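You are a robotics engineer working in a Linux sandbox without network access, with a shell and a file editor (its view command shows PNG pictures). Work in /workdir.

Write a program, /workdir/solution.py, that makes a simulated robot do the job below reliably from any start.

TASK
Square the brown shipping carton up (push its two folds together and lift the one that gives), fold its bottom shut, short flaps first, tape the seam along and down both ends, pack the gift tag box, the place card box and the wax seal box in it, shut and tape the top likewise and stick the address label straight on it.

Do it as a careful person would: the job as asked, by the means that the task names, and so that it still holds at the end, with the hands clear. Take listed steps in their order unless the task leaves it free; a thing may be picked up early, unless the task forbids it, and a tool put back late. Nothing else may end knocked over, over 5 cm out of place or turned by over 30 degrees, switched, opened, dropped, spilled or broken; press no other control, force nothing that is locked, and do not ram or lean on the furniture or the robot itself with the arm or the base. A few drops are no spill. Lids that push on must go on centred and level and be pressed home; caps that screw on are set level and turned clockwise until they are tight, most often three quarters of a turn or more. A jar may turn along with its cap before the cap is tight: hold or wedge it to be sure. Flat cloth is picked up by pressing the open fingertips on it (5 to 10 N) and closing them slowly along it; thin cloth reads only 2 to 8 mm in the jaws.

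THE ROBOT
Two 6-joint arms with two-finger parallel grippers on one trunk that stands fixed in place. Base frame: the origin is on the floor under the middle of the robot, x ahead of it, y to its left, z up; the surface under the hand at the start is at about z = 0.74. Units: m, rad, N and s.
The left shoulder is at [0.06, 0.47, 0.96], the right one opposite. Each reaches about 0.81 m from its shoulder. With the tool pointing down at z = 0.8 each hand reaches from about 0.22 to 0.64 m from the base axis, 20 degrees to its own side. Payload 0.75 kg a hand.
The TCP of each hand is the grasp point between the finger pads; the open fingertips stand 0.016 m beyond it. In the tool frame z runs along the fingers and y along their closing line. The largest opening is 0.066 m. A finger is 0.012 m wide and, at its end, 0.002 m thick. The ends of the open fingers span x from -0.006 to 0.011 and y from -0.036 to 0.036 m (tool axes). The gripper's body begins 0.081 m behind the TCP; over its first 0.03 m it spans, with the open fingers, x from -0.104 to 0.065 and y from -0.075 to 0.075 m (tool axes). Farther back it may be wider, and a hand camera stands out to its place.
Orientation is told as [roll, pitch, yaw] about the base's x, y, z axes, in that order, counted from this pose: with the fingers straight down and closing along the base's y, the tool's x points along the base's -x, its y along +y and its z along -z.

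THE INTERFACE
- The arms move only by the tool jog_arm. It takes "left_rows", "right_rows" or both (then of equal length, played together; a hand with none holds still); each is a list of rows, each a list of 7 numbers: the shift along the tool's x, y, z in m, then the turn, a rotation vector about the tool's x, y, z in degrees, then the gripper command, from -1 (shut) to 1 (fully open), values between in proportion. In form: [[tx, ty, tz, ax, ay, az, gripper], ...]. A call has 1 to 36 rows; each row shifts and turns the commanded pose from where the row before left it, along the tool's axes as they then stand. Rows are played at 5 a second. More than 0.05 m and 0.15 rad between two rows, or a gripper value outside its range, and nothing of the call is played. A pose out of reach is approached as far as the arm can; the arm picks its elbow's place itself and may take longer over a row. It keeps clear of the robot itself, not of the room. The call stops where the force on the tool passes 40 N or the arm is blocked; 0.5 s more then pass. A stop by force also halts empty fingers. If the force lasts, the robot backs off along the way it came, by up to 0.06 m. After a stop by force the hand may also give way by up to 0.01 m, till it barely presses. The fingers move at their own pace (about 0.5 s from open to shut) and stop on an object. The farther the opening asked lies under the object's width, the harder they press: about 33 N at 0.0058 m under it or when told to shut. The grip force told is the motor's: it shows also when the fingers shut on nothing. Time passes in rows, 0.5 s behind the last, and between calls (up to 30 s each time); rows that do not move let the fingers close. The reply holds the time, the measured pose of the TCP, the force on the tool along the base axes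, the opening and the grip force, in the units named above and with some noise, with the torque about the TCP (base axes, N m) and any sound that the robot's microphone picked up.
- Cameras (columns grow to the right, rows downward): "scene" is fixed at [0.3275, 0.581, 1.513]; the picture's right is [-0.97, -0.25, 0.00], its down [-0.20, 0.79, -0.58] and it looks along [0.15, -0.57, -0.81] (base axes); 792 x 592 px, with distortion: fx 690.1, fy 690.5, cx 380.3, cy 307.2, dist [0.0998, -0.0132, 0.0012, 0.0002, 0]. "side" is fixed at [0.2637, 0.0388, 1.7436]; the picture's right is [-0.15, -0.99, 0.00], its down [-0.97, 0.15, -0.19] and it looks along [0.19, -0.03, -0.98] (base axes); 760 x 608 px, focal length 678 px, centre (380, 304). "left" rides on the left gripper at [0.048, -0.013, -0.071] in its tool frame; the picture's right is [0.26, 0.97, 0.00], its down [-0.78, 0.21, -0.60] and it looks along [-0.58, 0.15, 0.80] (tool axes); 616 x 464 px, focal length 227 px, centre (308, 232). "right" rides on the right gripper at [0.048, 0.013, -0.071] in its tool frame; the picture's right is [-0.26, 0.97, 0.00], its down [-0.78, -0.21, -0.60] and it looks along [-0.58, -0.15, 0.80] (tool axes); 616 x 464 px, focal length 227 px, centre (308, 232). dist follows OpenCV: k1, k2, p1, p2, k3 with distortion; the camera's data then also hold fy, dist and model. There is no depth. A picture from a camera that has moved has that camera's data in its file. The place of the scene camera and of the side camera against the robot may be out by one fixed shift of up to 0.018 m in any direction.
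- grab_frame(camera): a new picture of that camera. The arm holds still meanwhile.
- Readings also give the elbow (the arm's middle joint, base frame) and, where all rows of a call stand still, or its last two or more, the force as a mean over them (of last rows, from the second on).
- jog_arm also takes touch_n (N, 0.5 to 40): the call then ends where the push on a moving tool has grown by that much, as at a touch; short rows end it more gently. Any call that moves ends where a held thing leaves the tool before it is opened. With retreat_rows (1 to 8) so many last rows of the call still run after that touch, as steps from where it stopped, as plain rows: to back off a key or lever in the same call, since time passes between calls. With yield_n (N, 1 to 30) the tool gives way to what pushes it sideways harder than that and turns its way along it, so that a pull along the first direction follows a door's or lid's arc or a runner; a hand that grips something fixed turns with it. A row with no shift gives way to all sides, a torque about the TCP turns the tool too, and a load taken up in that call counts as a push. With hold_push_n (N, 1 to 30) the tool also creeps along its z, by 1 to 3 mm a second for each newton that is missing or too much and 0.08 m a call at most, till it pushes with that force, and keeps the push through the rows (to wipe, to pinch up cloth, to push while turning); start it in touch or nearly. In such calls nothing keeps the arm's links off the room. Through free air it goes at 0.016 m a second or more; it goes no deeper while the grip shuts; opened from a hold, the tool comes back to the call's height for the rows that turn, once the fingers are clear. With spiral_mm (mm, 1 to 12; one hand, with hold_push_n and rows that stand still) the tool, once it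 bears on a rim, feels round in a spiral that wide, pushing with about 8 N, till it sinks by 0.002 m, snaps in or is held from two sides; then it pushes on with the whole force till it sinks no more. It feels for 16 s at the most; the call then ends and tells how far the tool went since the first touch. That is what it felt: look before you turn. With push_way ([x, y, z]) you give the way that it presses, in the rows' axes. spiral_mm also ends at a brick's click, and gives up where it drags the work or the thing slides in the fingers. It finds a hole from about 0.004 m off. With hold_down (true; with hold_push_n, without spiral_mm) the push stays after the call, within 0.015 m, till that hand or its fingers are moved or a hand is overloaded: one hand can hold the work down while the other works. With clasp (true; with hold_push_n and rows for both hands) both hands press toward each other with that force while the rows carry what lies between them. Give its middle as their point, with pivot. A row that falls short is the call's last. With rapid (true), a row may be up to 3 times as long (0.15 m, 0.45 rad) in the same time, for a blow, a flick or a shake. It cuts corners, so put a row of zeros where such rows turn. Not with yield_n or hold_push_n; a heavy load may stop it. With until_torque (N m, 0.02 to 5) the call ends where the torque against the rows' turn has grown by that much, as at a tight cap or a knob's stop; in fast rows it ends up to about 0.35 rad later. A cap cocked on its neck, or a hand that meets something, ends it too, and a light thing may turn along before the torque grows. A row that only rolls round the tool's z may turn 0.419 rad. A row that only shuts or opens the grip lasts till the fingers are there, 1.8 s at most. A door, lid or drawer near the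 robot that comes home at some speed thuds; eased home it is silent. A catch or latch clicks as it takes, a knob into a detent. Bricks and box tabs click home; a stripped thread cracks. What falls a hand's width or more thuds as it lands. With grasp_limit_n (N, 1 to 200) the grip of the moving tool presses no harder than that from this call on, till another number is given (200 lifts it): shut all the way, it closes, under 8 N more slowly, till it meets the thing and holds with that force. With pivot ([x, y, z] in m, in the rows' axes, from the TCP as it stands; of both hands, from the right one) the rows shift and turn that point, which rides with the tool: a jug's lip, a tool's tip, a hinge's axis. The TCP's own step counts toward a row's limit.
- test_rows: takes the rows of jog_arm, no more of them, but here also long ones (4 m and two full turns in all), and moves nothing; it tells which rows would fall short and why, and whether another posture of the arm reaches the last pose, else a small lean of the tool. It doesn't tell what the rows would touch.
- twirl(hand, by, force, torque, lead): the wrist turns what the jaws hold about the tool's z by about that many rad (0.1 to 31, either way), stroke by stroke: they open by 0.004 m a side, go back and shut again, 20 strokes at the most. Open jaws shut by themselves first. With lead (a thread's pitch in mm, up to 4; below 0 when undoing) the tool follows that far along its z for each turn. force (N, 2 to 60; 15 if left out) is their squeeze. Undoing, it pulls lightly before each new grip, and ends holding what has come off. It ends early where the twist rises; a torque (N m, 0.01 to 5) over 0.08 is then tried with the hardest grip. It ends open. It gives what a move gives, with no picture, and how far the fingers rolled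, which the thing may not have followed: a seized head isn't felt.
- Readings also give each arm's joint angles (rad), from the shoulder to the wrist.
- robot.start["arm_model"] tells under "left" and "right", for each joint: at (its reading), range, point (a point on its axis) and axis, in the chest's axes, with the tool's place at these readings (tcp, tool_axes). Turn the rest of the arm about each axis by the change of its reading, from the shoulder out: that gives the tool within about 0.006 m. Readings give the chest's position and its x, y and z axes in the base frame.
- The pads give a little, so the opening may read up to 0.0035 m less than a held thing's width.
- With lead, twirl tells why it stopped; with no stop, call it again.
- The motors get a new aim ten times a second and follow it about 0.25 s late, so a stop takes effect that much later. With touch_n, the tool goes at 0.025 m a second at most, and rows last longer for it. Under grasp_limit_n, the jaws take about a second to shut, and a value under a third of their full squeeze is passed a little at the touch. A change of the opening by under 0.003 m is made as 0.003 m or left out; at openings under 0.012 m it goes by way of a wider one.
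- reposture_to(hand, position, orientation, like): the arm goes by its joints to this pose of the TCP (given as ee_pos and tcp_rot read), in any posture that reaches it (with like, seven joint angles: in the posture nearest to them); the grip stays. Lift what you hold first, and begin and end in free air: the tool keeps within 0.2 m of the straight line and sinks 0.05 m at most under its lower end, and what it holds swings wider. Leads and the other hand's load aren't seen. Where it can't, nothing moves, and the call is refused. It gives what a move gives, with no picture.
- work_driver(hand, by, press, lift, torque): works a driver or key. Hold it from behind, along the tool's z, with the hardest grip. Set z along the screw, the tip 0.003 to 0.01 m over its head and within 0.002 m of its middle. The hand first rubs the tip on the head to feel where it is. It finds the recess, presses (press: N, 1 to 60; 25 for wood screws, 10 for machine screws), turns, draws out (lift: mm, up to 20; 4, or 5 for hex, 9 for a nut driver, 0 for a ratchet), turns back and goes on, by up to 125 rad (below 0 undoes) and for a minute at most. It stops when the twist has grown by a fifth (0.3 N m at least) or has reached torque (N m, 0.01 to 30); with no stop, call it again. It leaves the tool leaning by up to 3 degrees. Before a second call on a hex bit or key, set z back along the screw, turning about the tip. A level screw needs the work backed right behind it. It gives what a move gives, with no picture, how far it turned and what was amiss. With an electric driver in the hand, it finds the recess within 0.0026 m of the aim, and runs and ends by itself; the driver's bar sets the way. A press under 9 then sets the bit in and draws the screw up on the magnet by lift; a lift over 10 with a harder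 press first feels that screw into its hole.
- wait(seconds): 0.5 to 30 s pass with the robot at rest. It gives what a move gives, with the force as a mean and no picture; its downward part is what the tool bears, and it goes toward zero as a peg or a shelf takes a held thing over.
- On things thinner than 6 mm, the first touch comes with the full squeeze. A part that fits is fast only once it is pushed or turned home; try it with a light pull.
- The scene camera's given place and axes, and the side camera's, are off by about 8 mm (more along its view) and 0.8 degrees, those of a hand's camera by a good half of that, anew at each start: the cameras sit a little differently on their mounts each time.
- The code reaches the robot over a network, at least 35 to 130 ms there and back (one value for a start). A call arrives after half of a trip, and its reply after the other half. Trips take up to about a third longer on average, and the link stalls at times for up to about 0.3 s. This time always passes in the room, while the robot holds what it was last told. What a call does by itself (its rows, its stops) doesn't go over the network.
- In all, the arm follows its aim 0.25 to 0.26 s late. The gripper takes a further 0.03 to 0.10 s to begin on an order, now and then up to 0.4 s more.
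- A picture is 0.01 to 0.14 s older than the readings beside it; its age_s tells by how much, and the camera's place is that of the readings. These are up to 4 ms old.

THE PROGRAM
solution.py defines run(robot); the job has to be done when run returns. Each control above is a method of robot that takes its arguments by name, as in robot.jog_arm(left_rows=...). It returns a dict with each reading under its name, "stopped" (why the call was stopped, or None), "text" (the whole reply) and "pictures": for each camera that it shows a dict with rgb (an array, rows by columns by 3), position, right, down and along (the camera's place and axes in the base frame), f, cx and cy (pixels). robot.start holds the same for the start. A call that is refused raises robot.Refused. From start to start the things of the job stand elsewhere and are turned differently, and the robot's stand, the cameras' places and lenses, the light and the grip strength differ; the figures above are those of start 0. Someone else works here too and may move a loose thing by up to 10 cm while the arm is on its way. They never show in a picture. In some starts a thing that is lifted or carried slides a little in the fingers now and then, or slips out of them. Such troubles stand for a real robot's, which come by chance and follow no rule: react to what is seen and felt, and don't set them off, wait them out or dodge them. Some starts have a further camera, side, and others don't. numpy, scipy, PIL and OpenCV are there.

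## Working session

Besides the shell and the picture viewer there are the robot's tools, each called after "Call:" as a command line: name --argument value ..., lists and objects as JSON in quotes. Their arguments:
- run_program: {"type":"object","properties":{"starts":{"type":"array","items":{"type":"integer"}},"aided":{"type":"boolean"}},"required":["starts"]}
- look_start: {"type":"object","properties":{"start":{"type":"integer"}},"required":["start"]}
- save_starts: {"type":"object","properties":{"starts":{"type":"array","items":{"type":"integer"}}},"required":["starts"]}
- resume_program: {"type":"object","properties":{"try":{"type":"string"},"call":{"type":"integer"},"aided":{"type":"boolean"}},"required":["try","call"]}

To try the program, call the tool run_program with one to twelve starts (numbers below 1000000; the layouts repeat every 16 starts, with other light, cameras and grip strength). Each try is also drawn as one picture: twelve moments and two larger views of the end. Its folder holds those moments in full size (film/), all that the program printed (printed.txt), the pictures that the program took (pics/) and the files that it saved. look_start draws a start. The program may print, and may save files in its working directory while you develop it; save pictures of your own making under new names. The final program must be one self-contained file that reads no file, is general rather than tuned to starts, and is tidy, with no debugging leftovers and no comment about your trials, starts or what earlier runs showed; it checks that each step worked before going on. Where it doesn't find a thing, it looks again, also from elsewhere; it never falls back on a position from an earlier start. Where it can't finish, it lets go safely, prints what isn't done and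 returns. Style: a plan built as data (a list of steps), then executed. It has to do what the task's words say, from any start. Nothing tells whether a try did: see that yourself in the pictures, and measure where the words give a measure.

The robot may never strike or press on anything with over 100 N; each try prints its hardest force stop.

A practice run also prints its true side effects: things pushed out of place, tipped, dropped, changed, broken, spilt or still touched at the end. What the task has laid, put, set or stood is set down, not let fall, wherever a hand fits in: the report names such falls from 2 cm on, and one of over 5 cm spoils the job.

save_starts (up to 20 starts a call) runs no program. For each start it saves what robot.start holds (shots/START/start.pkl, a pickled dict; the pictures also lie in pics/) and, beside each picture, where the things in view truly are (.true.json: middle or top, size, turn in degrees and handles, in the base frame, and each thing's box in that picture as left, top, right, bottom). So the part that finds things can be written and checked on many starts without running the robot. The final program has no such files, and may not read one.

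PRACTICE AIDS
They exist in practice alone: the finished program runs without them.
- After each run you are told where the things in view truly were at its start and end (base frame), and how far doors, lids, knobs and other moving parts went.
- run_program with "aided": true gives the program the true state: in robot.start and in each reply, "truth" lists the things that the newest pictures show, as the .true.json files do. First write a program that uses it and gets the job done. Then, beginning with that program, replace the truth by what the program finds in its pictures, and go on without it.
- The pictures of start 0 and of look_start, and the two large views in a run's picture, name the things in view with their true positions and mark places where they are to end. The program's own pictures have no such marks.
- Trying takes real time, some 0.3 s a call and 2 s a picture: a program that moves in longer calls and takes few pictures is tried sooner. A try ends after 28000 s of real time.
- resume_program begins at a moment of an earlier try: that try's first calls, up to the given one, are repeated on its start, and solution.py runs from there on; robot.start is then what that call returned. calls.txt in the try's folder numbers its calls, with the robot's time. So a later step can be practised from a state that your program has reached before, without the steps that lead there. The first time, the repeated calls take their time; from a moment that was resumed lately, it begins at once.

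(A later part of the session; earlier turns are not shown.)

```bash
cd /workdir && cat src/l_tape.py src/m_label.py src/y_plan.py
```

```text
# ---------------------------------------------------------------- taping a seam

TAIL = 0.044
GUN_HOLD = tips_at(vec(-0.072, -0.0276, -0.0155), aim(slant(EX, 42), -EX))


def gun_on(carton, hold, along, depth, face, lean, force=0.0, off=0.0):
    """The hand's pose with the gun's roller on the seam's line, so far along it to the left and so far below the top.
    face is -90 on the right end, 0 on the top and 90 on the left end; lean is the gun's slope."""
    ahead = -carton.u
    normal = ahead * np.sin(rad(face)) + EZ * np.cos(rad(face))
    nose, side = -(ahead * np.cos(rad(lean)) + EZ * np.sin(rad(lean))), np.cross(EZ, ahead)
    R = np.column_stack([nose, np.cross(side, nose), side])
    roller = carton.top + along * ahead - depth * EZ + (ROLLER_RADIUS + off) * normal
    return (Pose(roller - R @ ROLLER, R) @ hold).pushing(-force * normal + 0.2 * force * np.cross(side, normal))


# The gun's way, leg by leg: along, depth, face, lean, force and how far off the carton.
GUN_LEGS = {
    "wait": [(0.16, 0, 0, 42, 0, 0.15)],
    "over": [(0.02, 0, 0, 44, 0, 0.12), (-0.07, 0, 0, 46, 0, 0.09), (-END, 0, -25, 51, 0, 0.05), (-END, 0, -90, 63, 0, 0.012),
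             (-END, TAIL, -90, 72, 0, 0.007)],
    "start": [(-END, TAIL, -90, 73, 0), (-END, TAIL, -90, 75, 7, -0.016), (-END, 0.02, -90, 73, 7, -0.016), (-END, -0.004, -90, 69, 6, -0.013),
              (-END, -0.018, -90, 67, 3, -0.012), (-0.1, 0, 0, 66, 4), (-0.1, 0, 0, 67, 0, 0.008), (-0.085, 0, 0, 68, 0, 0.008),
              (-0.083, 0, 0, 69, 8, -0.002), (-0.05, 0, 0, 75, 8, -0.002)],
    "along": [(along, 0, 0, 79, 8, -0.002) for along in (-0.025, 0.02, 0.065, 0.105)] + [(0.1, 0, 0, lean, 4) for lean in (70, 60, 50, 40)],
    "edge": [(0.1, 0, 0, 31, 8, -0.006), (END + 0.005, 0, 0, 29, 8, -0.006), (END + 0.014, 0, 0, 28, 7, -0.003), (END + 0.022, 0.002, 0, 26, 4),
             (END, 0, 90, 25, 0, 0.006)],
    "down": [(END, 0.002, 90, 25, 4), *((END, depth, 90, 25, 10, -0.006) for depth in (0.003, 0.017, 0.031))],
    "cut": [(END, 0.031, 90, lean, 7, -0.004) for lean in (35, 41, 46, 51, 56)],
    "away": [(END, 0.036, 90, 48, 0, 0.02), (END, 0, 90, 45, 0, 0.025), (END, 0, 10, 42, 0, 0.1)]}

HOLDER_ASIDE = [(0.014, 0), (0.014, 0.014), (-0.042, 0.014), (-0.042, 0), (-0.042, 0, 8)]      # across, height and force


def gun_legs(carton, arm, hold):
    """The tracks of the gun's legs, and by how much of the allowed slack the gun has to be turned askew."""
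    path = [gun_on(carton, hold, *where) for leg in GUN_LEGS.values() for where in leg]
    track, worst = arm.bend(path, hold.inv()(ROLLER), carton.level.R @ np.diag(rad(vec(4, 2, 8))))
    entries = iter(zip(track, (pose.push for pose in path)))
    return {name: [next(entries) for _ in leg] for name, leg in GUN_LEGS.items()}, worst


def flat_on(carton, along, turn, across, height, force=0.0):
    """The pose in which the back of the shut fingers lies flat across the seam."""
    way = rot(rad(turn) * EZ) @ carton.w
    R = aim(slant(way, 70), EZ)
    return Pose(carton.top - along * carton.u + across * carton.w + height * EZ - R @ vec(-0.001, 0, 0.016), R).pushing(-force * EZ)


def shutting_path(carton, along, turn):
    """The fingers come down flat on both long flaps, and go with the far one's edge till both are shut."""
    first = min(carton.flaps[2], rad(70))
    path = [flat_on(carton, along, turn, 0.014 + FLAP * (1 - np.sin(a)), FLAP * np.cos(a), 14 * (a - first) / (np.pi / 2 - first))
            for a in np.linspace(first, np.pi / 2, 5)]
    return [path[0] + (0.04 * EZ - 0.06 * carton.w), path[0] + 0.018 * EZ] + path


def backstop(carton, off, force=0.0):
    """The pose in which the open fingertips bear on the right end, either side of the tape."""
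    R = aim(slant(-carton.u, 55), EZ)
    return tips_at(carton.top + (END + 0.003 + off) * carton.u - 0.035 * EZ, R).pushing(-force * carton.u)


def taping_costs(cell, carton, sites):
    """The gun has to be turned askew where the seam runs too straight away from the left shoulder or begins too far from
    it, and where it runs so far across that the wrist would be straight."""
    x, y = (sites[:, :2] - shoulder("left")[:2]).T
    distance, across = np.hypot(x, y), deg(np.arctan2(y, x) - sites[:, 2])
    askew = np.maximum(2.9 - 0.09 * across + 30 * (distance - 0.54) + 8.7 * (carton.top[2] - 0.909), 0.1 * across - 1.6)
    gun = [gun_on(carton, GUN_HOLD, *where) @ GUN_HOLD.inv() for where in (GUN_LEGS["over"][-1], GUN_LEGS["down"][-1], GUN_LEGS["away"][0])]
    hands = [(cell.right, flat_on(carton, 0.035, 0, across, 0)) for across in (0.014, -0.042)]
    cost = site_costs(cell, carton.folded(90, 90, 90, 90), sites, hands, [block for pose in gun for block in placed(pose, GUN.blocks)])
    return cost + 0.6 * np.maximum(0, askew) ** 3 + lack(distance - 0.47, 0.04) + lack(sites[:, 0] - 0.35, 0.05)


def holder_way(cell, legs):
    """The way for the hand that holds the flaps shut, out of the way of the gun's arm, and its along and turn."""
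    arm, carton, found = cell.right, cell.carton, []
    passing = [block for q, _ in legs["over"][-3:] + legs["start"][::2] for block in arm_blocks(cell.left, q)]
    for place in product((0.035, 0.015, 0.055), (0, -10, 10, 20, -20)):
        way = Way(arm, [shutting_path(carton, *place) + [flat_on(carton, *place, -0.042, 0)]], cell.obstacles("carton"), 0.45)
        if way.path:
            room = clearance(passing, arm_blocks(arm, arm.trace(way.path, way.q)[-2]))
            found.append((min(0.012, room) + 0.05 * way.ease - 0.0001 * len(found), way, place))
    if not found:
        raise Trouble("the flaps are out of reach")
    return max(found, key=lambda f: f[0])[1:]


def tape_shares(carton, views):
    """How much tape shows along the seam and down the right and the left end."""
    def share(points, normal):
        points = carton.top + np.array(points) @ carton.level.R.T
        facing = [view for view in views if unit(view.pose.p - points.mean(0)) @ normal > 0.25]
        return max([agreement([view], is_tape, points).mean() for view in facing], default=0)

    seam = [(along, across, 0) for along in np.arange(-0.09, 0.091, 0.01) for across in (-0.012, 0.012)]
    ends = [[(k * END, across, -depth) for depth in (0.01, 0.018, 0.026, 0.034) for across in (-0.01, 0, 0.01)] for k in (1, -1)]
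    return share(seam, EZ), share(ends[0], carton.u), share(ends[1], -carton.u)


def run_tape(cell):
    """The right hand holds the flaps shut and then backs the carton, while the left one runs the gun up the right end,
    along the seam and down the left end, and tilts it till the blade cuts."""
    left, right = cell.left, cell.right
    cell.check_hold(left)
    legs, right.grip = gun_legs(cell.carton, left, left.hold)[0], -1.0
    cell.travel({left: legs["wait"][0][0]})
    holder, place = holder_way(cell, legs)
    cell.approach("carton", holder)
    right.point = vec(-0.008, 0, -0.002)
    cell.move({right: holder.path[2:-1]}, 0.05)
    carton, support = cell.carton.folded(90, 90, 90, 90).fitted(cell.views(), WIDE)
    legs, askew = gun_legs(carton, left, left.hold)
    if support < SEEN or askew > 2.5:
        raise Trouble("the carton is not shut, or not where the gun can be run over it")
    cell.things["carton"] = carton
    cell.glide({left: legs["over"][:-2]}, 0.15)
    cell.settle(left)
    cell.glide({left: legs["over"][-2:]}, 0.08)
    cell.glide({left: legs["start"]}, 0.033)
    cell.move({right: [flat_on(carton, *place, *where) for where in HOLDER_ASIDE]}, 0.08)
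    cell.glide({left: legs["along"]}, 0.05)
    cell.move({right: right.goal + 0.04 * EZ}, 0.1)
    right.point, right.grip = TIP, 1.0
    stop = Way(right, [[backstop(carton, 0.04) + 0.07 * EZ, backstop(carton, 0.015), backstop(carton, 0, 1)]])
    cell.begin(stop)
    cell.move({right: stop.path[2]}, 0.04)
    cell.glide({left: legs["edge"]}, 0.03)
    cell.glide({left: legs["down"], right: [(right.aim, -force * carton.u) for force in (2, 6)]}, 0.03)
    for tilt in legs["cut"]:
        cell.glide({left: [tilt]}, 0.06)
        if "snap" in cell.reply.get("heard", ""):
            break
    cell.glide({left: legs["away"][:1], right: [(right.aim, np.zeros(3))]}, 0.06)
    cell.glide({left: legs["away"][1:]}, 0.12)
    cell.move({right: stop.path[1::-1]})


def tape_seam(cell):
    """Takes the gun, tapes the seam, puts the gun back and looks at the tape."""
    left = cell.left
    carton = cell.known("carton", cell.carton.folded(42, 88, 42, 88), cell.carton.folded(90, 90, 90, 90))
    if carton.flaps[::2].max() < rad(65) and best_site(cell, carton, [taping_costs])[1] > 2 * DETOUR:
        if left.carried:
            put_back(cell, left)
        fold_long_flaps(cell)
    if not left.carried:
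        leans = (0, 0), (6, 0), (-6, 0), (6, 6), (-12, 0), (12, 8), (18, 10)
        take(cell, left, "tape gun", [(GUN_HOLD, rad(vec(*lean, 0))) for lean in leans], 0.047, 200)
    run_tape(cell)
    put_back(cell, left)
    cell.watch(cell.carton.top, 0.12)
    views = cell.views()
    carton = cell.locate(cell.carton, cell.carton.folded(42, 88, 42, 88), views=views)
    seam, *ends = tape_shares(carton, views)
    if carton.flaps.min() < rad(80) or seam < 0.85 or min(ends) < 0.7:
        raise Trouble("the tape does not run along the seam and down both ends")
# ---------------------------------------------------------------- the address label

def label_axes(ahead, slope, swing, roll):
    """The hand's axes with the label's end between the pads: it runs ahead and down, and the hand is swung in its plane."""
    R = aim(slant(ahead, slope), roll * np.cross(ahead, EZ))
    return rot(roll * rad(swing) * R[:, 1]) @ R


def label_place(carton):
    """The label's frame on the near top flap, along the seam."""
    return Pose(carton.top - 0.04 * carton.w, carton.level.R @ rot(-SQUARE * EZ))


def laying_path(carton, swing, roll):
    """The label's far end comes down first and the rest follows it; then the fingers draw back."""
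    steps = ((-0.013, 0.09), (-0.013, 0.055), (-0.013, 0.04), (-0.0244, 0.009), (-0.045, 0.009), (-0.06, 0.012), (-0.08, 0.04))
    return [tips_at(label_place(carton)((0, along, height)), label_axes(carton.u, 55, swing, roll)) for along, height in steps]


def smoothing_path(carton, lean):
    """The fingertips press the label's far end, its middle and its near end."""
    def press(along, force, height):
        touch = pressing(label_place(carton)(along * EY), EZ, aim(slant(-carton.u, lean), -carton.u))
        return [touch + height * EZ, touch, touch.pushing(-force * EZ), touch, touch + height * EZ]

    far, middle, near = press(0.028, 6, 0.012), press(0.003, 9, 0.008), press(-0.026, 6, 0.025)
    return [far[0] + (0.05 * EZ + 0.01 * carton.u)] + far + middle + [middle[1] + 0.025 * EZ] + near + [near[-1] + 0.04 * EZ]


def take_label(cell):
    """The left hand pinches the label's free end and peels it off the feeder."""
    arm, feeder = cell.left, cell.known("label feeder")
    ahead, arm.grip, paths = feeder.pose.R[:, 1], grip_for(0.03), []
    options = [(slope, swing, roll) for slope in (55, 45, 35, 27) for swing in (0, 25, -25) for roll in (1, -1)
               if Way(arm, [laying_path(cell.carton, swing, roll)]).ease > 0.1]
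    for option in options:
        grasp = tips_at(feeder.pose((0, -0.072, 0.0765)), label_axes(ahead, *option))
        paths.append([grasp + (0.06 * EZ - 0.03 * ahead), grasp + -0.028 * ahead, grasp, grasp + 0.006 * EZ,
                      grasp + (0.03 * EZ - 0.01 * ahead), grasp + 0.09 * EZ])
    way = Way(arm, paths, cell.obstacles("label feeder"), 0.15)
    cell.approach("label feeder", way)
    cell.move({arm: way.path[2]}, 0.04)
    arm.grip = -1.0
    cell.move({arm: way.path[3]}, 0.008)
    cell.stay([arm], 3)
    cell.move({arm: way.path[4:]}, 0.04)
    cell.label_hold = options[way.choice][1:]
    if agreement(cell.views(*cell.fixed, "left"), is_dark, cell.things["label feeder"].pose(FEEDER.patches[1][1])).mean() < 0.05:
        cell.release([arm], 0.03)
        raise Trouble("the label has not come off the feeder")
    cell.carry(arm, "label")


def stick_label(cell):
    """The left hand lays the label on the top; the right one presses it on, and holds it while the left one lets go."""
    left, right = cell.left, cell.right
    carton = cell.known("carton")
    if not left.carried:
        take_label(cell)
    lay = Way(left, [laying_path(carton, *cell.label_hold)])
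    cell.approach("carton", lay)
    cell.move({left: lay.path[2:4]}, 0.03)
    right.grip = grip_for(0.02)
    press = Way(right, [smoothing_path(cell.carton, lean) for lean in (12, 22, 32, 42)])
    cell.begin(press)
    cell.move({right: press.path[2:9]}, 0.035)
    cell.release([left], 0.012)
    cell.move({left: lay.path[4:]}, 0.03)
    cell.move({right: press.path[9:]}, 0.04)
    cell.watch(carton.top)
    views = cell.views()
    carton = cell.locate(cell.carton, views=views)
    label, support = Thing("label", label_place(carton)).fitted(views, WIDE)
    if support < SEEN or label.pose.gap(label_place(carton))[1] > rad(10):
        raise Trouble("the label does not lie straight on the top")
# ---------------------------------------------------------------- the job

PLAN = [
    ("set the cameras and the arms against the mat", calibrate),
    ("find the things", survey),
    ("lift the flat carton's fold", lift_fold),
    ("square the carton up", bend_square),
    ("stand it with its bottom up", roll_up, "upturned"),
    ("fold the bottom's short flaps", fold_short_flaps),
    ("fold the bottom's long flaps", fold_long_flaps),
    ("tape the bottom", tape_seam),
    ("tip the carton over", tip_over),
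    ("stand it upright", roll_up, "upright"),
    *((f"pack the {name}", pack, name) for name in BOXES),
    ("fold the top's short flaps", fold_short_flaps),
    ("fold the top's long flaps", fold_long_flaps),
    ("tape the top", tape_seam),
    ("stick the address label on", stick_label),
]
TRIES = 4


def attempt(cell, text, step, *arguments):
    """Carries a step out, anew after any trouble. Returns whether it came off."""
    for _ in range(TRIES):
        try:
            step(cell, *arguments)
            return True
        except (Trouble, cell.robot.Refused) as trouble:
            print(f"Trying to {text}: {trouble}")
            with suppress(Trouble, cell.robot.Refused):
                cell.recover()
    return False


def leave(cell):
    """Sets down what is still carried, and takes the hands clear."""
    for arm in cell.arms.values():
        if arm.carried in cell.things:
            put_back(cell, arm)
    if cell.things:
        cell.travel({arm: parked(arm) for arm in cell.arms.values()})


def run(robot):
    cell = Cell(robot)
    failed = next((k for k, step in enumerate(PLAN) if not attempt(cell, *step)), None)
    attempt(cell, "take the hands clear", leave)
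    print("The job is done." if failed is None else "Not done: " + "; ".join(text for text, *_ in PLAN[failed:]) + ".")
```

```bash
cd /workdir && cat src/d_models.py src/e_shapes.py src/j_pack.py
```

```text
# ---------------------------------------------------------------- colours

def is_card(f):
    return (f[..., 1] < -0.05) & (f[..., 1] > -0.33) & (f[..., 2] > 0.08) & (f[..., 2] - f[..., 1] > 0.2)


def is_tape(f):
    return (f[..., 2] > 0.42) & (f[..., 1] < -0.12) & (f[..., 2] > -1.25 * f[..., 1])


def is_carton(f):
    return is_card(f) | is_tape(f)


def is_red(f):
    return (f[..., 1] < -0.33) & (f[..., 2] < -0.4 * f[..., 1]) & (f[..., 2] > -0.08)


def is_amber(f):
    return (f[..., 1] < -0.15) & (f[..., 2] > 0.28) & (f[..., 2] > -1.1 * f[..., 1])


def is_dark(f):
    return (f[..., 0] < -0.45) & (np.abs(f[..., 1]) < 0.13) & (f[..., 2] < 0.08) & (f[..., 2] > -0.3)


def is_white(f):
    return (f[..., 0] > -0.3) & (np.abs(f[..., 1]) < 0.1) & (np.abs(f[..., 2]) < 0.12)


def tint(f, hue):
    """How strongly a colour shows that hue: about 1 on it, 0 on grey and on other hues."""
    along, across = f[..., 1:] @ hue / (hue @ hue), f[..., 1:] @ (hue[::-1] * (1, -1)) / (hue @ hue)
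    return np.maximum(0, along - 2 * np.maximum(0, np.abs(across) - 0.12 * along))


def red_edge(inner, outer):
    return is_red(inner) & ~is_red(outer)


def amber_edge(inner, outer):
    return is_amber(inner) & (outer[..., 2] - outer[..., 1] < 0.6 * (inner[..., 2] - inner[..., 1]))


def card_edge(inner, outer):
    return is_carton(inner) & ((outer[..., 2] - outer[..., 1] < 0.16) | ((outer[..., 1] < -0.36) & ~is_tape(outer)))


def dark_edge(inner, outer):
    return is_dark(inner) & ((outer[..., 0] - inner[..., 0] > 0.4) | (np.abs(outer[..., 1]) > 0.2))


def white_edge(inner, outer):
    return is_white(inner) & ((inner[..., 0] - outer[..., 0] > 0.35) | (norm(outer[..., 1:] - inner[..., 1:], axis=-1) > 0.15))


# ---------------------------------------------------------------- fitting models to pictures

CORNERS = np.array([[x, y, z] for x in (-1, 1) for y in (-1, 1) for z in (-1, 1)], float)
NEAR, WIDE = (0.01, 0.005, 0.003), (0.02, 0.01, 0.005, 0.003)       # how far edges are sought, round by round


def span(x, y, z):
    """The block, a pose and half sizes, between so much and so much on each axis."""
    low, high = np.array([x, y, z], float).T
    return Pose((low + high) / 2), (high - low) / 2


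def placed(pose, blocks):
    return [(pose @ p, half) for p, half in blocks]


def corners(blocks):
    return [pose(CORNERS * half) for pose, half in blocks]


def surface(blocks, step):
    """Points spread over the middle planes of flat blocks."""
    def spread(half):
        return np.linspace(-half + 0.003, half - 0.003, max(2, round(2 * half / step)))

    return np.vstack([pose(table_grid(spread(half[0]), spread(half[1]), 0).reshape(-1, 3)) for pose, half in blocks])


def drum(radius, *heights):
    """The corners of a disc or a cylinder about the z axis."""
    return np.array([radius * heading(a) + z * EZ for z in heights for a in np.arange(0, 2 * np.pi, np.pi / 16)])


def level(x):
    """The frame on the table at x[:2], turned by x[2]."""
    return Pose(vec(x[0], x[1], TABLE), rot(x[2] * EZ))


def outline(view, solids, step):
    """Points on the outline that convex solids show together. Each lies between two of their corners, counted through
    all solids: returns these, how far between them, and the place and the outward normal in the picture."""
    mask, ends, parts, first = view.hidden.copy(), [np.zeros((0, 2), int)], [np.zeros(0)], 0
    for solid in solids:
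        if view.depth(solid).min() > 0.005:
            hull = view.cover(solid, mask)
            hull = np.r_[hull, hull[0]]
            way = np.r_[0, np.cumsum(norm(np.diff(solid[hull], axis=0), axis=1))]
            edge, part = np.divmod(np.interp(np.arange(step / 2, way[-1], step), way, np.arange(len(hull))), 1)
            ends.append(first + np.column_stack([hull[edge.astype(int)], hull[edge.astype(int) + 1]]))
            parts.append(part)
        first += len(solid)
    ends, parts, points = np.vstack(ends), np.concatenate(parts)[:, None], np.vstack(solids)
    a, b = points[ends[:, 0]], points[ends[:, 1]]
    uv = view.project(a + parts * (b - a))
    along = view.project(a + (parts + 0.01) * (b - a)) - uv
    n = along[:, ::-1] * (1, -1) / (norm(along, axis=1, keepdims=True) + 1e-12)
    free = view.inside(uv, 4) & (view.sample(uv + 2 * n, mask) + view.sample(uv + 4 * n, mask) + view.sample(uv - 3 * n, view.hidden) == 0)
    return ends[free], parts[free], uv[free], n[free]


def edge_marks(view, uv, n, reach, gate):
    """Which of these edge points are found in the picture, and where. gate(inner, outer) tells an edge by its colours."""
    d, f, seen = view.profile(uv, n, reach + 2.5, view.stack)
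    seen &= view.sample(uv[:, None] + d[None, :, None] * n[:, None], view.hidden) == 0
    good = gate(f[:, :-10, :3], f[:, 10:, :3]) & seen[:, :-10] & seen[:, 10:]
    slope = norm(f[:, 6:-4, 3:] - f[:, 4:-6, 3:], axis=-1)
    off, height = peak(d[5:-5], slope * good / (1 + (d[5:-5] / (1.5 * reach)) ** 2))
    return height > 4, uv + off[:, None] * n


def fit_outline(views, model, x0, spread, reaches, step):
    """Fits model(x), a list of (gate, convex solids), to the views. Returns x and the share of its outline that was found."""
    x, spread, marks = np.array(x0, float), np.asarray(spread) + 1e-6, []

    def misses(x):
        points = [np.vstack(solids) for _, solids in model(x)]
        return np.concatenate([((view.project(points[k][ends[:, 0]] * (1 - parts) + points[k][ends[:, 1]] * parts) - uv) * n).sum(1) / px
                               for view, k, ends, parts, uv, n, px in marks])

    for reach in reaches:
        marks, offered = [], 8
        for k, (gate, solids) in enumerate(model(x)):
            for view in views:
                ends, parts, uv, n = outline(view, solids, step)
                if len(ends):
                    px = float(np.clip(round(reach * view.f[0] / np.median(view.depth(np.vstack(solids)[ends[:, 0]]))), 2, 30))
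                    found, uv = edge_marks(view, uv, n, px, gate)
                    marks.append((view, k, ends[found], parts[found], uv[found], n[found], max(0.6, px / 5)))
                    offered += len(ends)
        if sum(len(mark[2]) for mark in marks) < 8:
            return np.array(x0, float), 0.0
        x = x0 + least_squares(lambda y: np.r_[0.6 * soften(misses(x0 + y * spread)), y], (x - x0) / spread, max_nfev=15).x * spread
    return x, np.sum(np.abs(misses(x)) < 1.5) / offered


def agreement(views, test, points):
    """For each point, the mean over the views of: 1 where its colour passes the test, 0 where it is unseen, else -0.3."""
    total = 0
    for view in views:
        if test not in view.maps:
            view.maps[test] = cv2.GaussianBlur(np.float32((1.3 * test(view.stack[..., :3]) - 0.3) * (view.hidden == 0)), (0, 0), 1.5)
        uv = view.project(points)
        total = total + view.sample(uv, view.maps[test]) * view.inside(uv) * (view.depth(points) > 0.02)
    return total / len(views)


def coverage(views, test, solids):
    """By how many square metres the colours that pass the test outweigh the others where the solids show."""
    total = 0.0
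    for view in views:
        shown = view.behind(solids).hidden > view.hidden
        total += (2.0 * test(view.stack[shown][:, :3]) - 1).sum() * (view.depth(np.vstack(solids)).mean() / view.f[0]) ** 2
    return total


def search(views, patches, places, yaws):
    """For each yaw, the score and the place and yaw near it at which patches, [(colour test, points)], fall best on their colours."""
    def best(places, yaw):
        scores = np.mean([agreement(views, test, places[:, None] + points @ rot(yaw * EZ).T).mean(1) for test, points in patches], 0)
        return scores.max(), np.r_[places[scores.argmax(), :2], yaw]

    for score, x in sorted((best(places, yaw) for yaw in yaws), key=lambda found: -found[0])[:6]:
        for size in (1, 0.5, 0.25):
            shifts = np.arange(-2, 3) * 0.008 * size
            near = table_grid(x[0] + shifts, x[1] + shifts, TABLE).reshape(-1, 3)
            score, x = max((best(near, x[2] + k * rad(6) * size) for k in (0, -1, 1)), key=lambda found: found[0])
        yield score, x


def find(views, guesses, places):
    """Looks for a thing, in any of the guessed states, at these places. Returns the best fit and its support."""
    found = [(score, guess.at(x)) for guess in guesses for score, x in search(views, guess.patches(), places, guess.yaws)]
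    return max((thing.fitted(views, WIDE) for _, thing in sorted(found, key=lambda f: -f[0])[:6]), key=lambda fit: fit[1])


# ---------------------------------------------------------------- the carton

LENGTH, WIDTH, HEIGHT, CARD, FLAP = 0.21, 0.15, 0.091, 0.0035, 0.076
END, SQUARE = LENGTH / 2 + CARD, np.pi / 2


def carton_blocks(pose, shear, flaps):
    """The carton's walls and flaps. Its frame lies in the middle of the first wall's inner face: x toward the second
    wall, y along the creases, z into the carton. shear is 90 degrees when square; flaps[end][wall] is 0 for a flap in
    line with its wall and 90 degrees for a shut one."""
    side = WIDTH * vec(np.cos(shear), 0, np.sin(shear))
    creases = [-LENGTH / 2 * EX, LENGTH / 2 * EX, LENGTH / 2 * EX + side, -LENGTH / 2 * EX + side]
    blocks = []
    for k in range(4):
        a, b = creases[k], creases[(k + 1) % 4]
        x = unit(b - a)
        z = vec(-x[2], 0, x[0])
        wall = pose @ Pose((a + b) / 2 - CARD / 2 * z, np.column_stack([x, EY, z]))
        wide, high = (LENGTH / 2, HEIGHT / 2) if k % 2 == 0 else (WIDTH / 2, HEIGHT / 2 - 0.004)
        blocks.append((wall, vec(wide, high, CARD / 2)))
        for end, sign in enumerate((-1, 1)):
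            flap = wall @ Pose(sign * high * EY, rot(sign * flaps[end][k] * EX)) @ Pose(sign * FLAP / 2 * EY)
            blocks.append((flap, vec(wide - (0.002 if k % 2 == 0 else 0.005), FLAP / 2, CARD / 2)))
    return blocks


class Carton:
    """Where and how the carton is. It is "lying" on a long wall, "upturned" on its top flaps, "tipped" on a long wall
    with its bottom shut, or "upright". x holds its place, the heading of its length, its shear and the angles of the four
    flaps that are toward the robot or up: lower or near, right, upper or far, and left."""
    name, yaws = "carton", rad(np.arange(-130, -29, 20))

    def __init__(self, stance, x):
        self.stance, self.x = stance, np.r_[x, np.zeros(8 - len(x))]
        self.shear, self.flaps = self.x[3], self.x[4:]
        self.level = level(self.x)                      # on the table, under the lower wall's or the carton's middle
        self.u, self.w = self.level.R[:, 0], self.level.R[:, 1]
        rim = HEIGHT + (FLAP if stance == "upturned" else CARD / 2)
        self.top = self.level.p + (rim + CARD / 2) * EZ
        if stance in ("lying", "tipped"):
            self.pose = self.level + CARD * EZ
        else:
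            half = WIDTH / 2 * vec(np.cos(self.shear), np.sin(self.shear), 0)
            self.pose = self.level @ Pose((rim - HEIGHT / 2) * EZ - half, rot(-SQUARE * EX))

    def at(self, x):
        return Carton(self.stance, np.r_[x[:3], self.x[3:]])

    def sheared(self, degrees):
        return Carton(self.stance, np.r_[self.x[:3], rad(degrees), self.flaps])

    def folded(self, *degrees):
        return Carton(self.stance, np.r_[self.x[:4], rad(degrees)])

    def blocks(self):
        return carton_blocks(self.pose, self.shear, [self.flaps, [SQUARE * (self.stance in ("tipped", "upright"))] * 4])

    def patches(self):
        return [(is_carton, self.level.inv()(surface(self.blocks(), 0.04)))]

    def feet(self):
        """The points on its near side that have to be over the table."""
        return self.level([(k * 0.07, {"lying": -0.125, "tipped": -0.09}.get(self.stance, -0.06), 0) for k in (-1, 1)])

    def hinge(self, k):
        """Standing: the frame in the middle of a flap's crease, with x into the carton and z up."""
        wall, half = self.blocks()[3 * k]
        return Pose(wall(-half[1] * EY), aim(EZ, wall.R[:, 2]))

    def fitted(self, views, reaches=NEAR):
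        """The carton near this one whose outline fits the views best, and how much of its outline was found."""
        loose = np.where(self.flaps > rad(80), 0.01, np.where(self.flaps > rad(20), 0.2, 0.06))
        x, support = fit_outline(views, lambda x: [(card_edge, corners(Carton(self.stance, x).blocks()))], self.x,
                                 np.r_[0.01, 0.01, 0.1, 0.1 if self.shear > rad(8) else 0.02, loose], reaches, 0.008)
        return Carton(self.stance, x), support


# ---------------------------------------------------------------- the other things

class Kind:
    """A rigid thing's parts with the gates of their edges, its patches of colour, its blocks, how high its frame lies and
    how surely so, the yaws at which it is sought, its width in the fingers and its mass."""

    def __init__(self, parts=(), patches=(), blocks=(), height=0.0, loose=0.001, yaws=range(0, 360, 20), width=0.0, mass=0.0):
        self.parts, self.patches, self.blocks, self.height, self.loose = parts, patches, list(blocks), height, loose
        self.yaws, self.width, self.mass = rad(yaws), width, mass


def box_kind(size, hue):
    def is_tinted(f):
        return tint(f, vec(*hue)) > 0.4

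    def tinted_edge(inner, outer):
        return tint(inner, vec(*hue)) > 0.2 + 1.5 * tint(outer, vec(*hue))

    block = (Pose(), vec(*size) / 2)
    filling = np.vstack([surface([(Pose(z * EZ), block[1] - 0.003)], 0.012) for z in (-0.008, 0.008)])
    return Kind([(tinted_edge, corners([block]))], [(is_tinted, filling)], [block], size[2] / 2 + 0.005, 0.004,
                range(0, 180, 30), size[0] - 0.002, 0.05)


# The gun's frame lies in the middle of its roll, with x toward its nose, y away from its roller and z up as it lies.
ROLLER, ROLLER_RADIUS = vec(0.104, -0.06, 0), 0.0125
HANDLE = span((-0.186, -0.059), (-0.0375, -0.0178), (-0.0135, 0.0135))
GUN = Kind([(red_edge, [drum(0.038, 0.0255)]), (red_edge, corners([HANDLE])), (amber_edge, [drum(0.0538, -0.0255, 0.0255)])],
           [(is_red, drum(0.022, 0.0255)[::4]), (is_red, surface([HANDLE], 0.016))],
           [(Pose(R=rot(rad(a) * EZ)), vec(0.05, 0.021, 0.029)) for a in range(0, 180, 45)]
           + [HANDLE, (Pose((0.025, -0.032, 0), rot(rad(-7.3) * EZ)), vec(0.08, 0.02, 0.029)), (Pose(ROLLER), vec(0.012, 0.012, 0.029))],
           0.029, width=0.021, mass=0.4)

# The feeder's frame lies on the table, with y from the label's free end toward the feeder's back.
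HOUSING, SHEET = span((-0.0595, 0.0595), (-0.049, 0.058), (0, 0.074)), span((-0.025, 0.025), (-0.083, -0.007), (0.0754, 0.0756))
FEEDER = Kind([(dark_edge, corners([HOUSING])), (white_edge, corners([SHEET]))],
              [(is_dark, np.array([(x, y, 0.074) for x in (-0.042, 0, 0.042) for y in (-0.03, 0.008, 0.04) if x or y > 0])),
               (is_white, surface([span((-0.018, 0.018), (-0.046, -0.012), (0.0755, 0.0755))], 0.012))], [HOUSING, SHEET])
NOTHING = Kind()
BOXES = ("gift tag box", "place card box", "wax seal box")
KINDS = {"tape gun": GUN, "label feeder": FEEDER, "board": Kind(blocks=[span((-0.11, 0.11), (-0.11, 0.11), (0, 0.008))]),
         "label": Kind([(white_edge, corners([(Pose(), SHEET[1])]))]),
         "gift tag box": box_kind((0.05, 0.085, 0.032), (-0.25, -0.13)), "place card box": box_kind((0.054, 0.1, 0.03), (0.35, -0.41)),
         "wax seal box": box_kind((0.045, 0.06, 0.036), (0.45, 0.5))}


class Thing:
    """A thing of a kind at a pose."""

    def __init__(self, name, pose=Pose()):
        self.name, self.pose, self.yaws = name, pose, KINDS[name].yaws
        self.x = np.r_[pose.p[:2], np.arctan2(pose.R[1, 0], pose.R[0, 0])]
        self.level = level(self.x)

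    def at(self, x):
        return Thing(self.name, level(x) + KINDS[self.name].height * EZ)

    def blocks(self):
        return placed(self.pose, KINDS[self.name].blocks)

    def patches(self):
        return [(test, points + KINDS[self.name].height * EZ) for test, points in KINDS[self.name].patches]

    def fitted(self, views, reaches=NEAR, spread=None, pivot=np.zeros(3)):
        """The thing near this one whose outline fits the views best, and how much of its outline was found."""
        def moved(x):
            return self.pose @ Pose(x[:3] + pivot, rot(x[3:])) @ Pose(-pivot)

        kind = KINDS[self.name]
        x, support = fit_outline(views, lambda x: [(gate, [moved(x)(solid) for solid in solids]) for gate, solids in kind.parts],
                                 np.zeros(6), (0.01, 0.01, kind.loose, 0, 0, 0.2) if spread is None else spread, reaches, 0.005)
        return Thing(self.name, moved(x)), support
# ---------------------------------------------------------------- the shapes of the arms

def hand_blocks(opening):
    fingers = [span(x, sorted((k * opening / 2, k * (opening / 2 + thick))), z) for k in (-1, 1) for x, thick, z in (
        ((-0.002, 0.009), 0.003, (0.008, 0.016)), ((-0.007, 0.014), 0.009, (-0.006, 0.008)),
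        ((-0.015, 0.021), 0.017, (-0.026, -0.006)), ((-0.027, 0.033), 0.028, (-0.07, -0.026)))]
    return fingers + [span((-0.03, 0.045), (-0.075, 0.075), (-0.1, -0.07)), span((0.035, 0.062), (-0.025, 0.025), (-0.09, -0.068)),
                      span((-0.105, -0.03), (-0.022, 0.022), (-0.14, -0.095)), span((-0.035, 0.035), (-0.04, 0.04), (-0.225, -0.1))]


def hand_points():
    """Points on the outside of the hand. The fingers taper, so only the rear corners of their blocks count."""
    solids = corners(hand_blocks(0.02))
    return np.vstack([TIP] + [solid[::2] for solid in solids[:8]] + solids[8:] + [(a[::2] + a[1::2]) / 2 for a in solids[8:]])


def arm_blocks(arm, q):
    """The hand with what it holds, the forearm and the upper arm at these joint readings."""
    points, axes, tcp = chain(arm.hand, q + arm.error[:6])
    links = [(Pose((a + b) / 2, aim(b - a, axes[1])), vec(0.032, 0.03, norm(b - a) / 2)) for a, b in (points[2:4], points[1:3])]
    return placed(Pose(arm.error[6:9]), placed(tcp, hand_blocks(0.034 + 0.032 * arm.grip) + arm.held) + links)


def clearance(some, others):
    """A lower bound on the distance between two lists of blocks; below 0 where they overlap."""
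    (pa, Ra, ha), (pb, Rb, hb) = ((np.array([p.p for p, _ in blocks]), np.array([p.R.T for p, _ in blocks]),
                                   np.array([half for _, half in blocks])) for blocks in (some, others))
    Ra, Rb = np.broadcast_arrays(Ra[:, None], Rb[None])
    crossed = np.cross(Ra[:, :, :, None], Rb[:, :, None]).reshape(*Ra.shape[:2], 9, 3)
    length = norm(crossed, axis=-1, keepdims=True)
    axes = np.concatenate([Ra, Rb, np.where(length > 1e-3, crossed / (length + 1e-12), EZ)], 2)
    reach = ((np.abs(axes @ Ra.swapaxes(2, 3)) * ha[:, None, None]).sum(-1)
             + (np.abs(axes @ Rb.swapaxes(2, 3)) * hb[None, :, None]).sum(-1))
    return (np.abs((axes * (pb[None] - pa[:, None])[:, :, None]).sum(-1)) - reach).max(-1).min()
# ---------------------------------------------------------------- taking things and packing the boxes

FLOOR = TABLE + 0.0065                                  # of the upright carton
SLOTS = dict(zip(BOXES, ((0.056, 18), (-0.054, -18), (0.0, 0))))        # where along the carton, and how far the hand rolls
TURNS_ASIDE = (0, -45, 45, -80, 80)


def lowest(blocks):
    return np.vstack(corners(blocks))[:, 2].min()


def rising_path(cell, arm, low, turn=0):
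    """From a pose on the table to over the carton's height, drawing in toward the shoulder or so many degrees aside of it."""
    top, inward = np.vstack(corners(cell.carton.blocks()))[:, 2].max() + 0.04 - TABLE, rot(rad(turn) * EZ) @ -outward(arm, low.p)
    return [low] + [low + (height * EZ + 0.4 * (height - 0.04) * inward) for height in np.linspace(0.04, max(0.18, top), 6)]


def grasp_path(cell, arm, thing, hold, lean):
    """Down to a grasp and up again. The hand leans by a rotation vector, told in the thing's frame."""
    upright = thing.pose @ hold
    path = rising_path(cell, arm, tips_at(upright(TIP), rot(thing.pose.R @ lean) @ upright.R))
    return [path[3], path[1], path[0], path[-1]]


def take(cell, arm, name, options, opening, force):
    """Grasps a thing by the best of these (hold, lean) and lifts it clear of the others."""
    thing, arm.grip = cell.known(name), grip_for(opening)
    way = Way(arm, [grasp_path(cell, arm, thing, *option) for option in options], cell.obstacles(name, "board"), 0.17)
    cell.approach(name, way)
    cell.move({arm: way.path[2] + 0.03 * EZ})
    cell.move({arm: way.path[2]}, 0.08)
    cell.grip(arm, 0, 6, grasp_limit_n=force)
    if abs(arm.opening - KINDS[name].width) > 0.008:
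        cell.release([arm], opening)
        raise Trouble(f"the fingers have missed the {name}")
    arm.grasp = options[way.choice][0]
    arm.lifted = way.path[2] @ arm.grasp.inv()
    cell.carry(arm, name, arm.grasp)
    paths = [rising_path(cell, arm, way.path[2], turn)[1:] for turn in TURNS_ASIDE]
    cell.move({arm: Way(arm, paths, cell.obstacles("board"), 0.15, 1).path or paths[0]}, 0.12)


def put_back(cell, arm):
    """Sets what an arm carries down where it was taken, or a little aside if something else has come too near."""
    with suppress(Trouble):
        cell.check_hold(arm)
    name, paths = arm.carried, []
    shifts = [np.zeros(3)] + [0.013 * heading(a) for a in rad(np.arange(0, 360, 45))]
    for shift, share in product(shifts, (1, 0.5, 0)):
        down = (arm.lifted @ arm.grasp.toward(arm.hold, share)) + shift
        down += (lowest(cell.things[name].blocks()) - lowest(placed(down, arm.held))) * EZ
        paths += [rising_path(cell, arm, down, turn)[::-1] for turn in TURNS_ASIDE]
    way = Way(arm, paths, cell.obstacles("board"), 0.15)
    cell.begin(way)
    cell.move({arm: way.path[2:-1]}, 0.12)
    cell.move({arm: way.path[-1].pushing(-10 * arm.load[0] * EZ)}, 0.05)
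    laid, arm.push = arm.pose @ arm.hold.inv(), np.zeros(3)
    cell.things[name] = cell.things[name].at(np.r_[laid.p[:2], np.arctan2(laid.R[1, 0], laid.R[0, 0])])
    cell.release([arm], arm.opening + 0.022)
    cell.move({arm: way.path[-2:0:-1]}, 0.12)


def box_hold(name):
    """The hold on a box that has the fingertips 0.042 m beyond the carton's middle when the box lies near its far wall."""
    half = KINDS[name].blocks[0][1]
    return tips_at(vec(0, half[1] - 0.025, half[2] - 0.012), aim(slant(EY, 26), -EY))


def packing_path(carton, name, held):
    """From over the open carton down to a box's slot, with the held blocks just on the floor."""
    (along, roll), half = SLOTS[name], KINDS[name].blocks[0][1]

    def at(along, roll, height):
        box = carton.level @ Pose((along, 0.067 - half[1], 0.03), rot(-rad(roll) * EY))
        hand = box @ box_hold(name)
        shift = np.clip(box.p - hand(held[0][0].p), -0.01, 0.01) * (1, 1, 0)
        return hand + (shift + (FLOOR + height - lowest(placed(hand, held))) * EZ)

    return [at(0, -12, 0.2), at(0, -12, 0.175), at(0, -8, 0.12), at(0.6 * along, roll, 0.06), at(along, roll, 0.03), at(along, roll, 0)]


def packing_costs(cell, carton, sites):
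    paths = [packing_path(carton, name, placed(box_hold(name).inv(), KINDS[name].blocks)) for name in BOXES if name in cell.things]
    return site_costs(cell, carton, sites, [(cell.right, pose) for path in paths for pose in path[1::2]])


def seen_inside(cell, name):
    """Whether the right hand's camera shows at least 3 square centimetres of the box's colour low in the carton."""
    places = cell.carton.level(table_grid(np.arange(-0.1, 0.1, 0.002), np.arange(-0.07, 0.07, 0.002), 0.03).reshape(-1, 3))
    return np.sum(agreement(cell.views("right"), KINDS[name].patches[0][0], places) > 0.4) * 0.002 ** 2 > 0.0003


def pack(cell, name):
    """The right hand takes a box from the board and sets it down in the carton."""
    arm = cell.right
    cell.known("carton")
    if arm.carried != name:
        bring(cell, packing_costs)
        holds = [Pose(R=rot(turn * EZ)) @ box_hold(name) for turn in (0, np.pi)]
        take(cell, arm, name, [(hold, rad(lean) * EY) for lean in (0, 12, -12) for hold in holds], 0.066, 12)
    cell.check_hold(arm)
    way = Way(arm, [packing_path(cell.carton, name, arm.held)])
    cell.approach("carton", way)
    cell.move({arm: way.path[2:4]}, 0.15)
    cell.settle(arm)
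    cell.move({arm: way.path[4:]}, 0.05)
    cell.release([arm], KINDS[name].width + 0.008)
    cell.move({arm: way.path[-2:2:-1]}, 0.1)
    inside = seen_inside(cell, name)
    cell.move({arm: way.path[2::-1]}, 0.15)
    if not inside:
        raise Trouble(f"the {name} is not to be seen in the carton")
    del cell.things[name]
```

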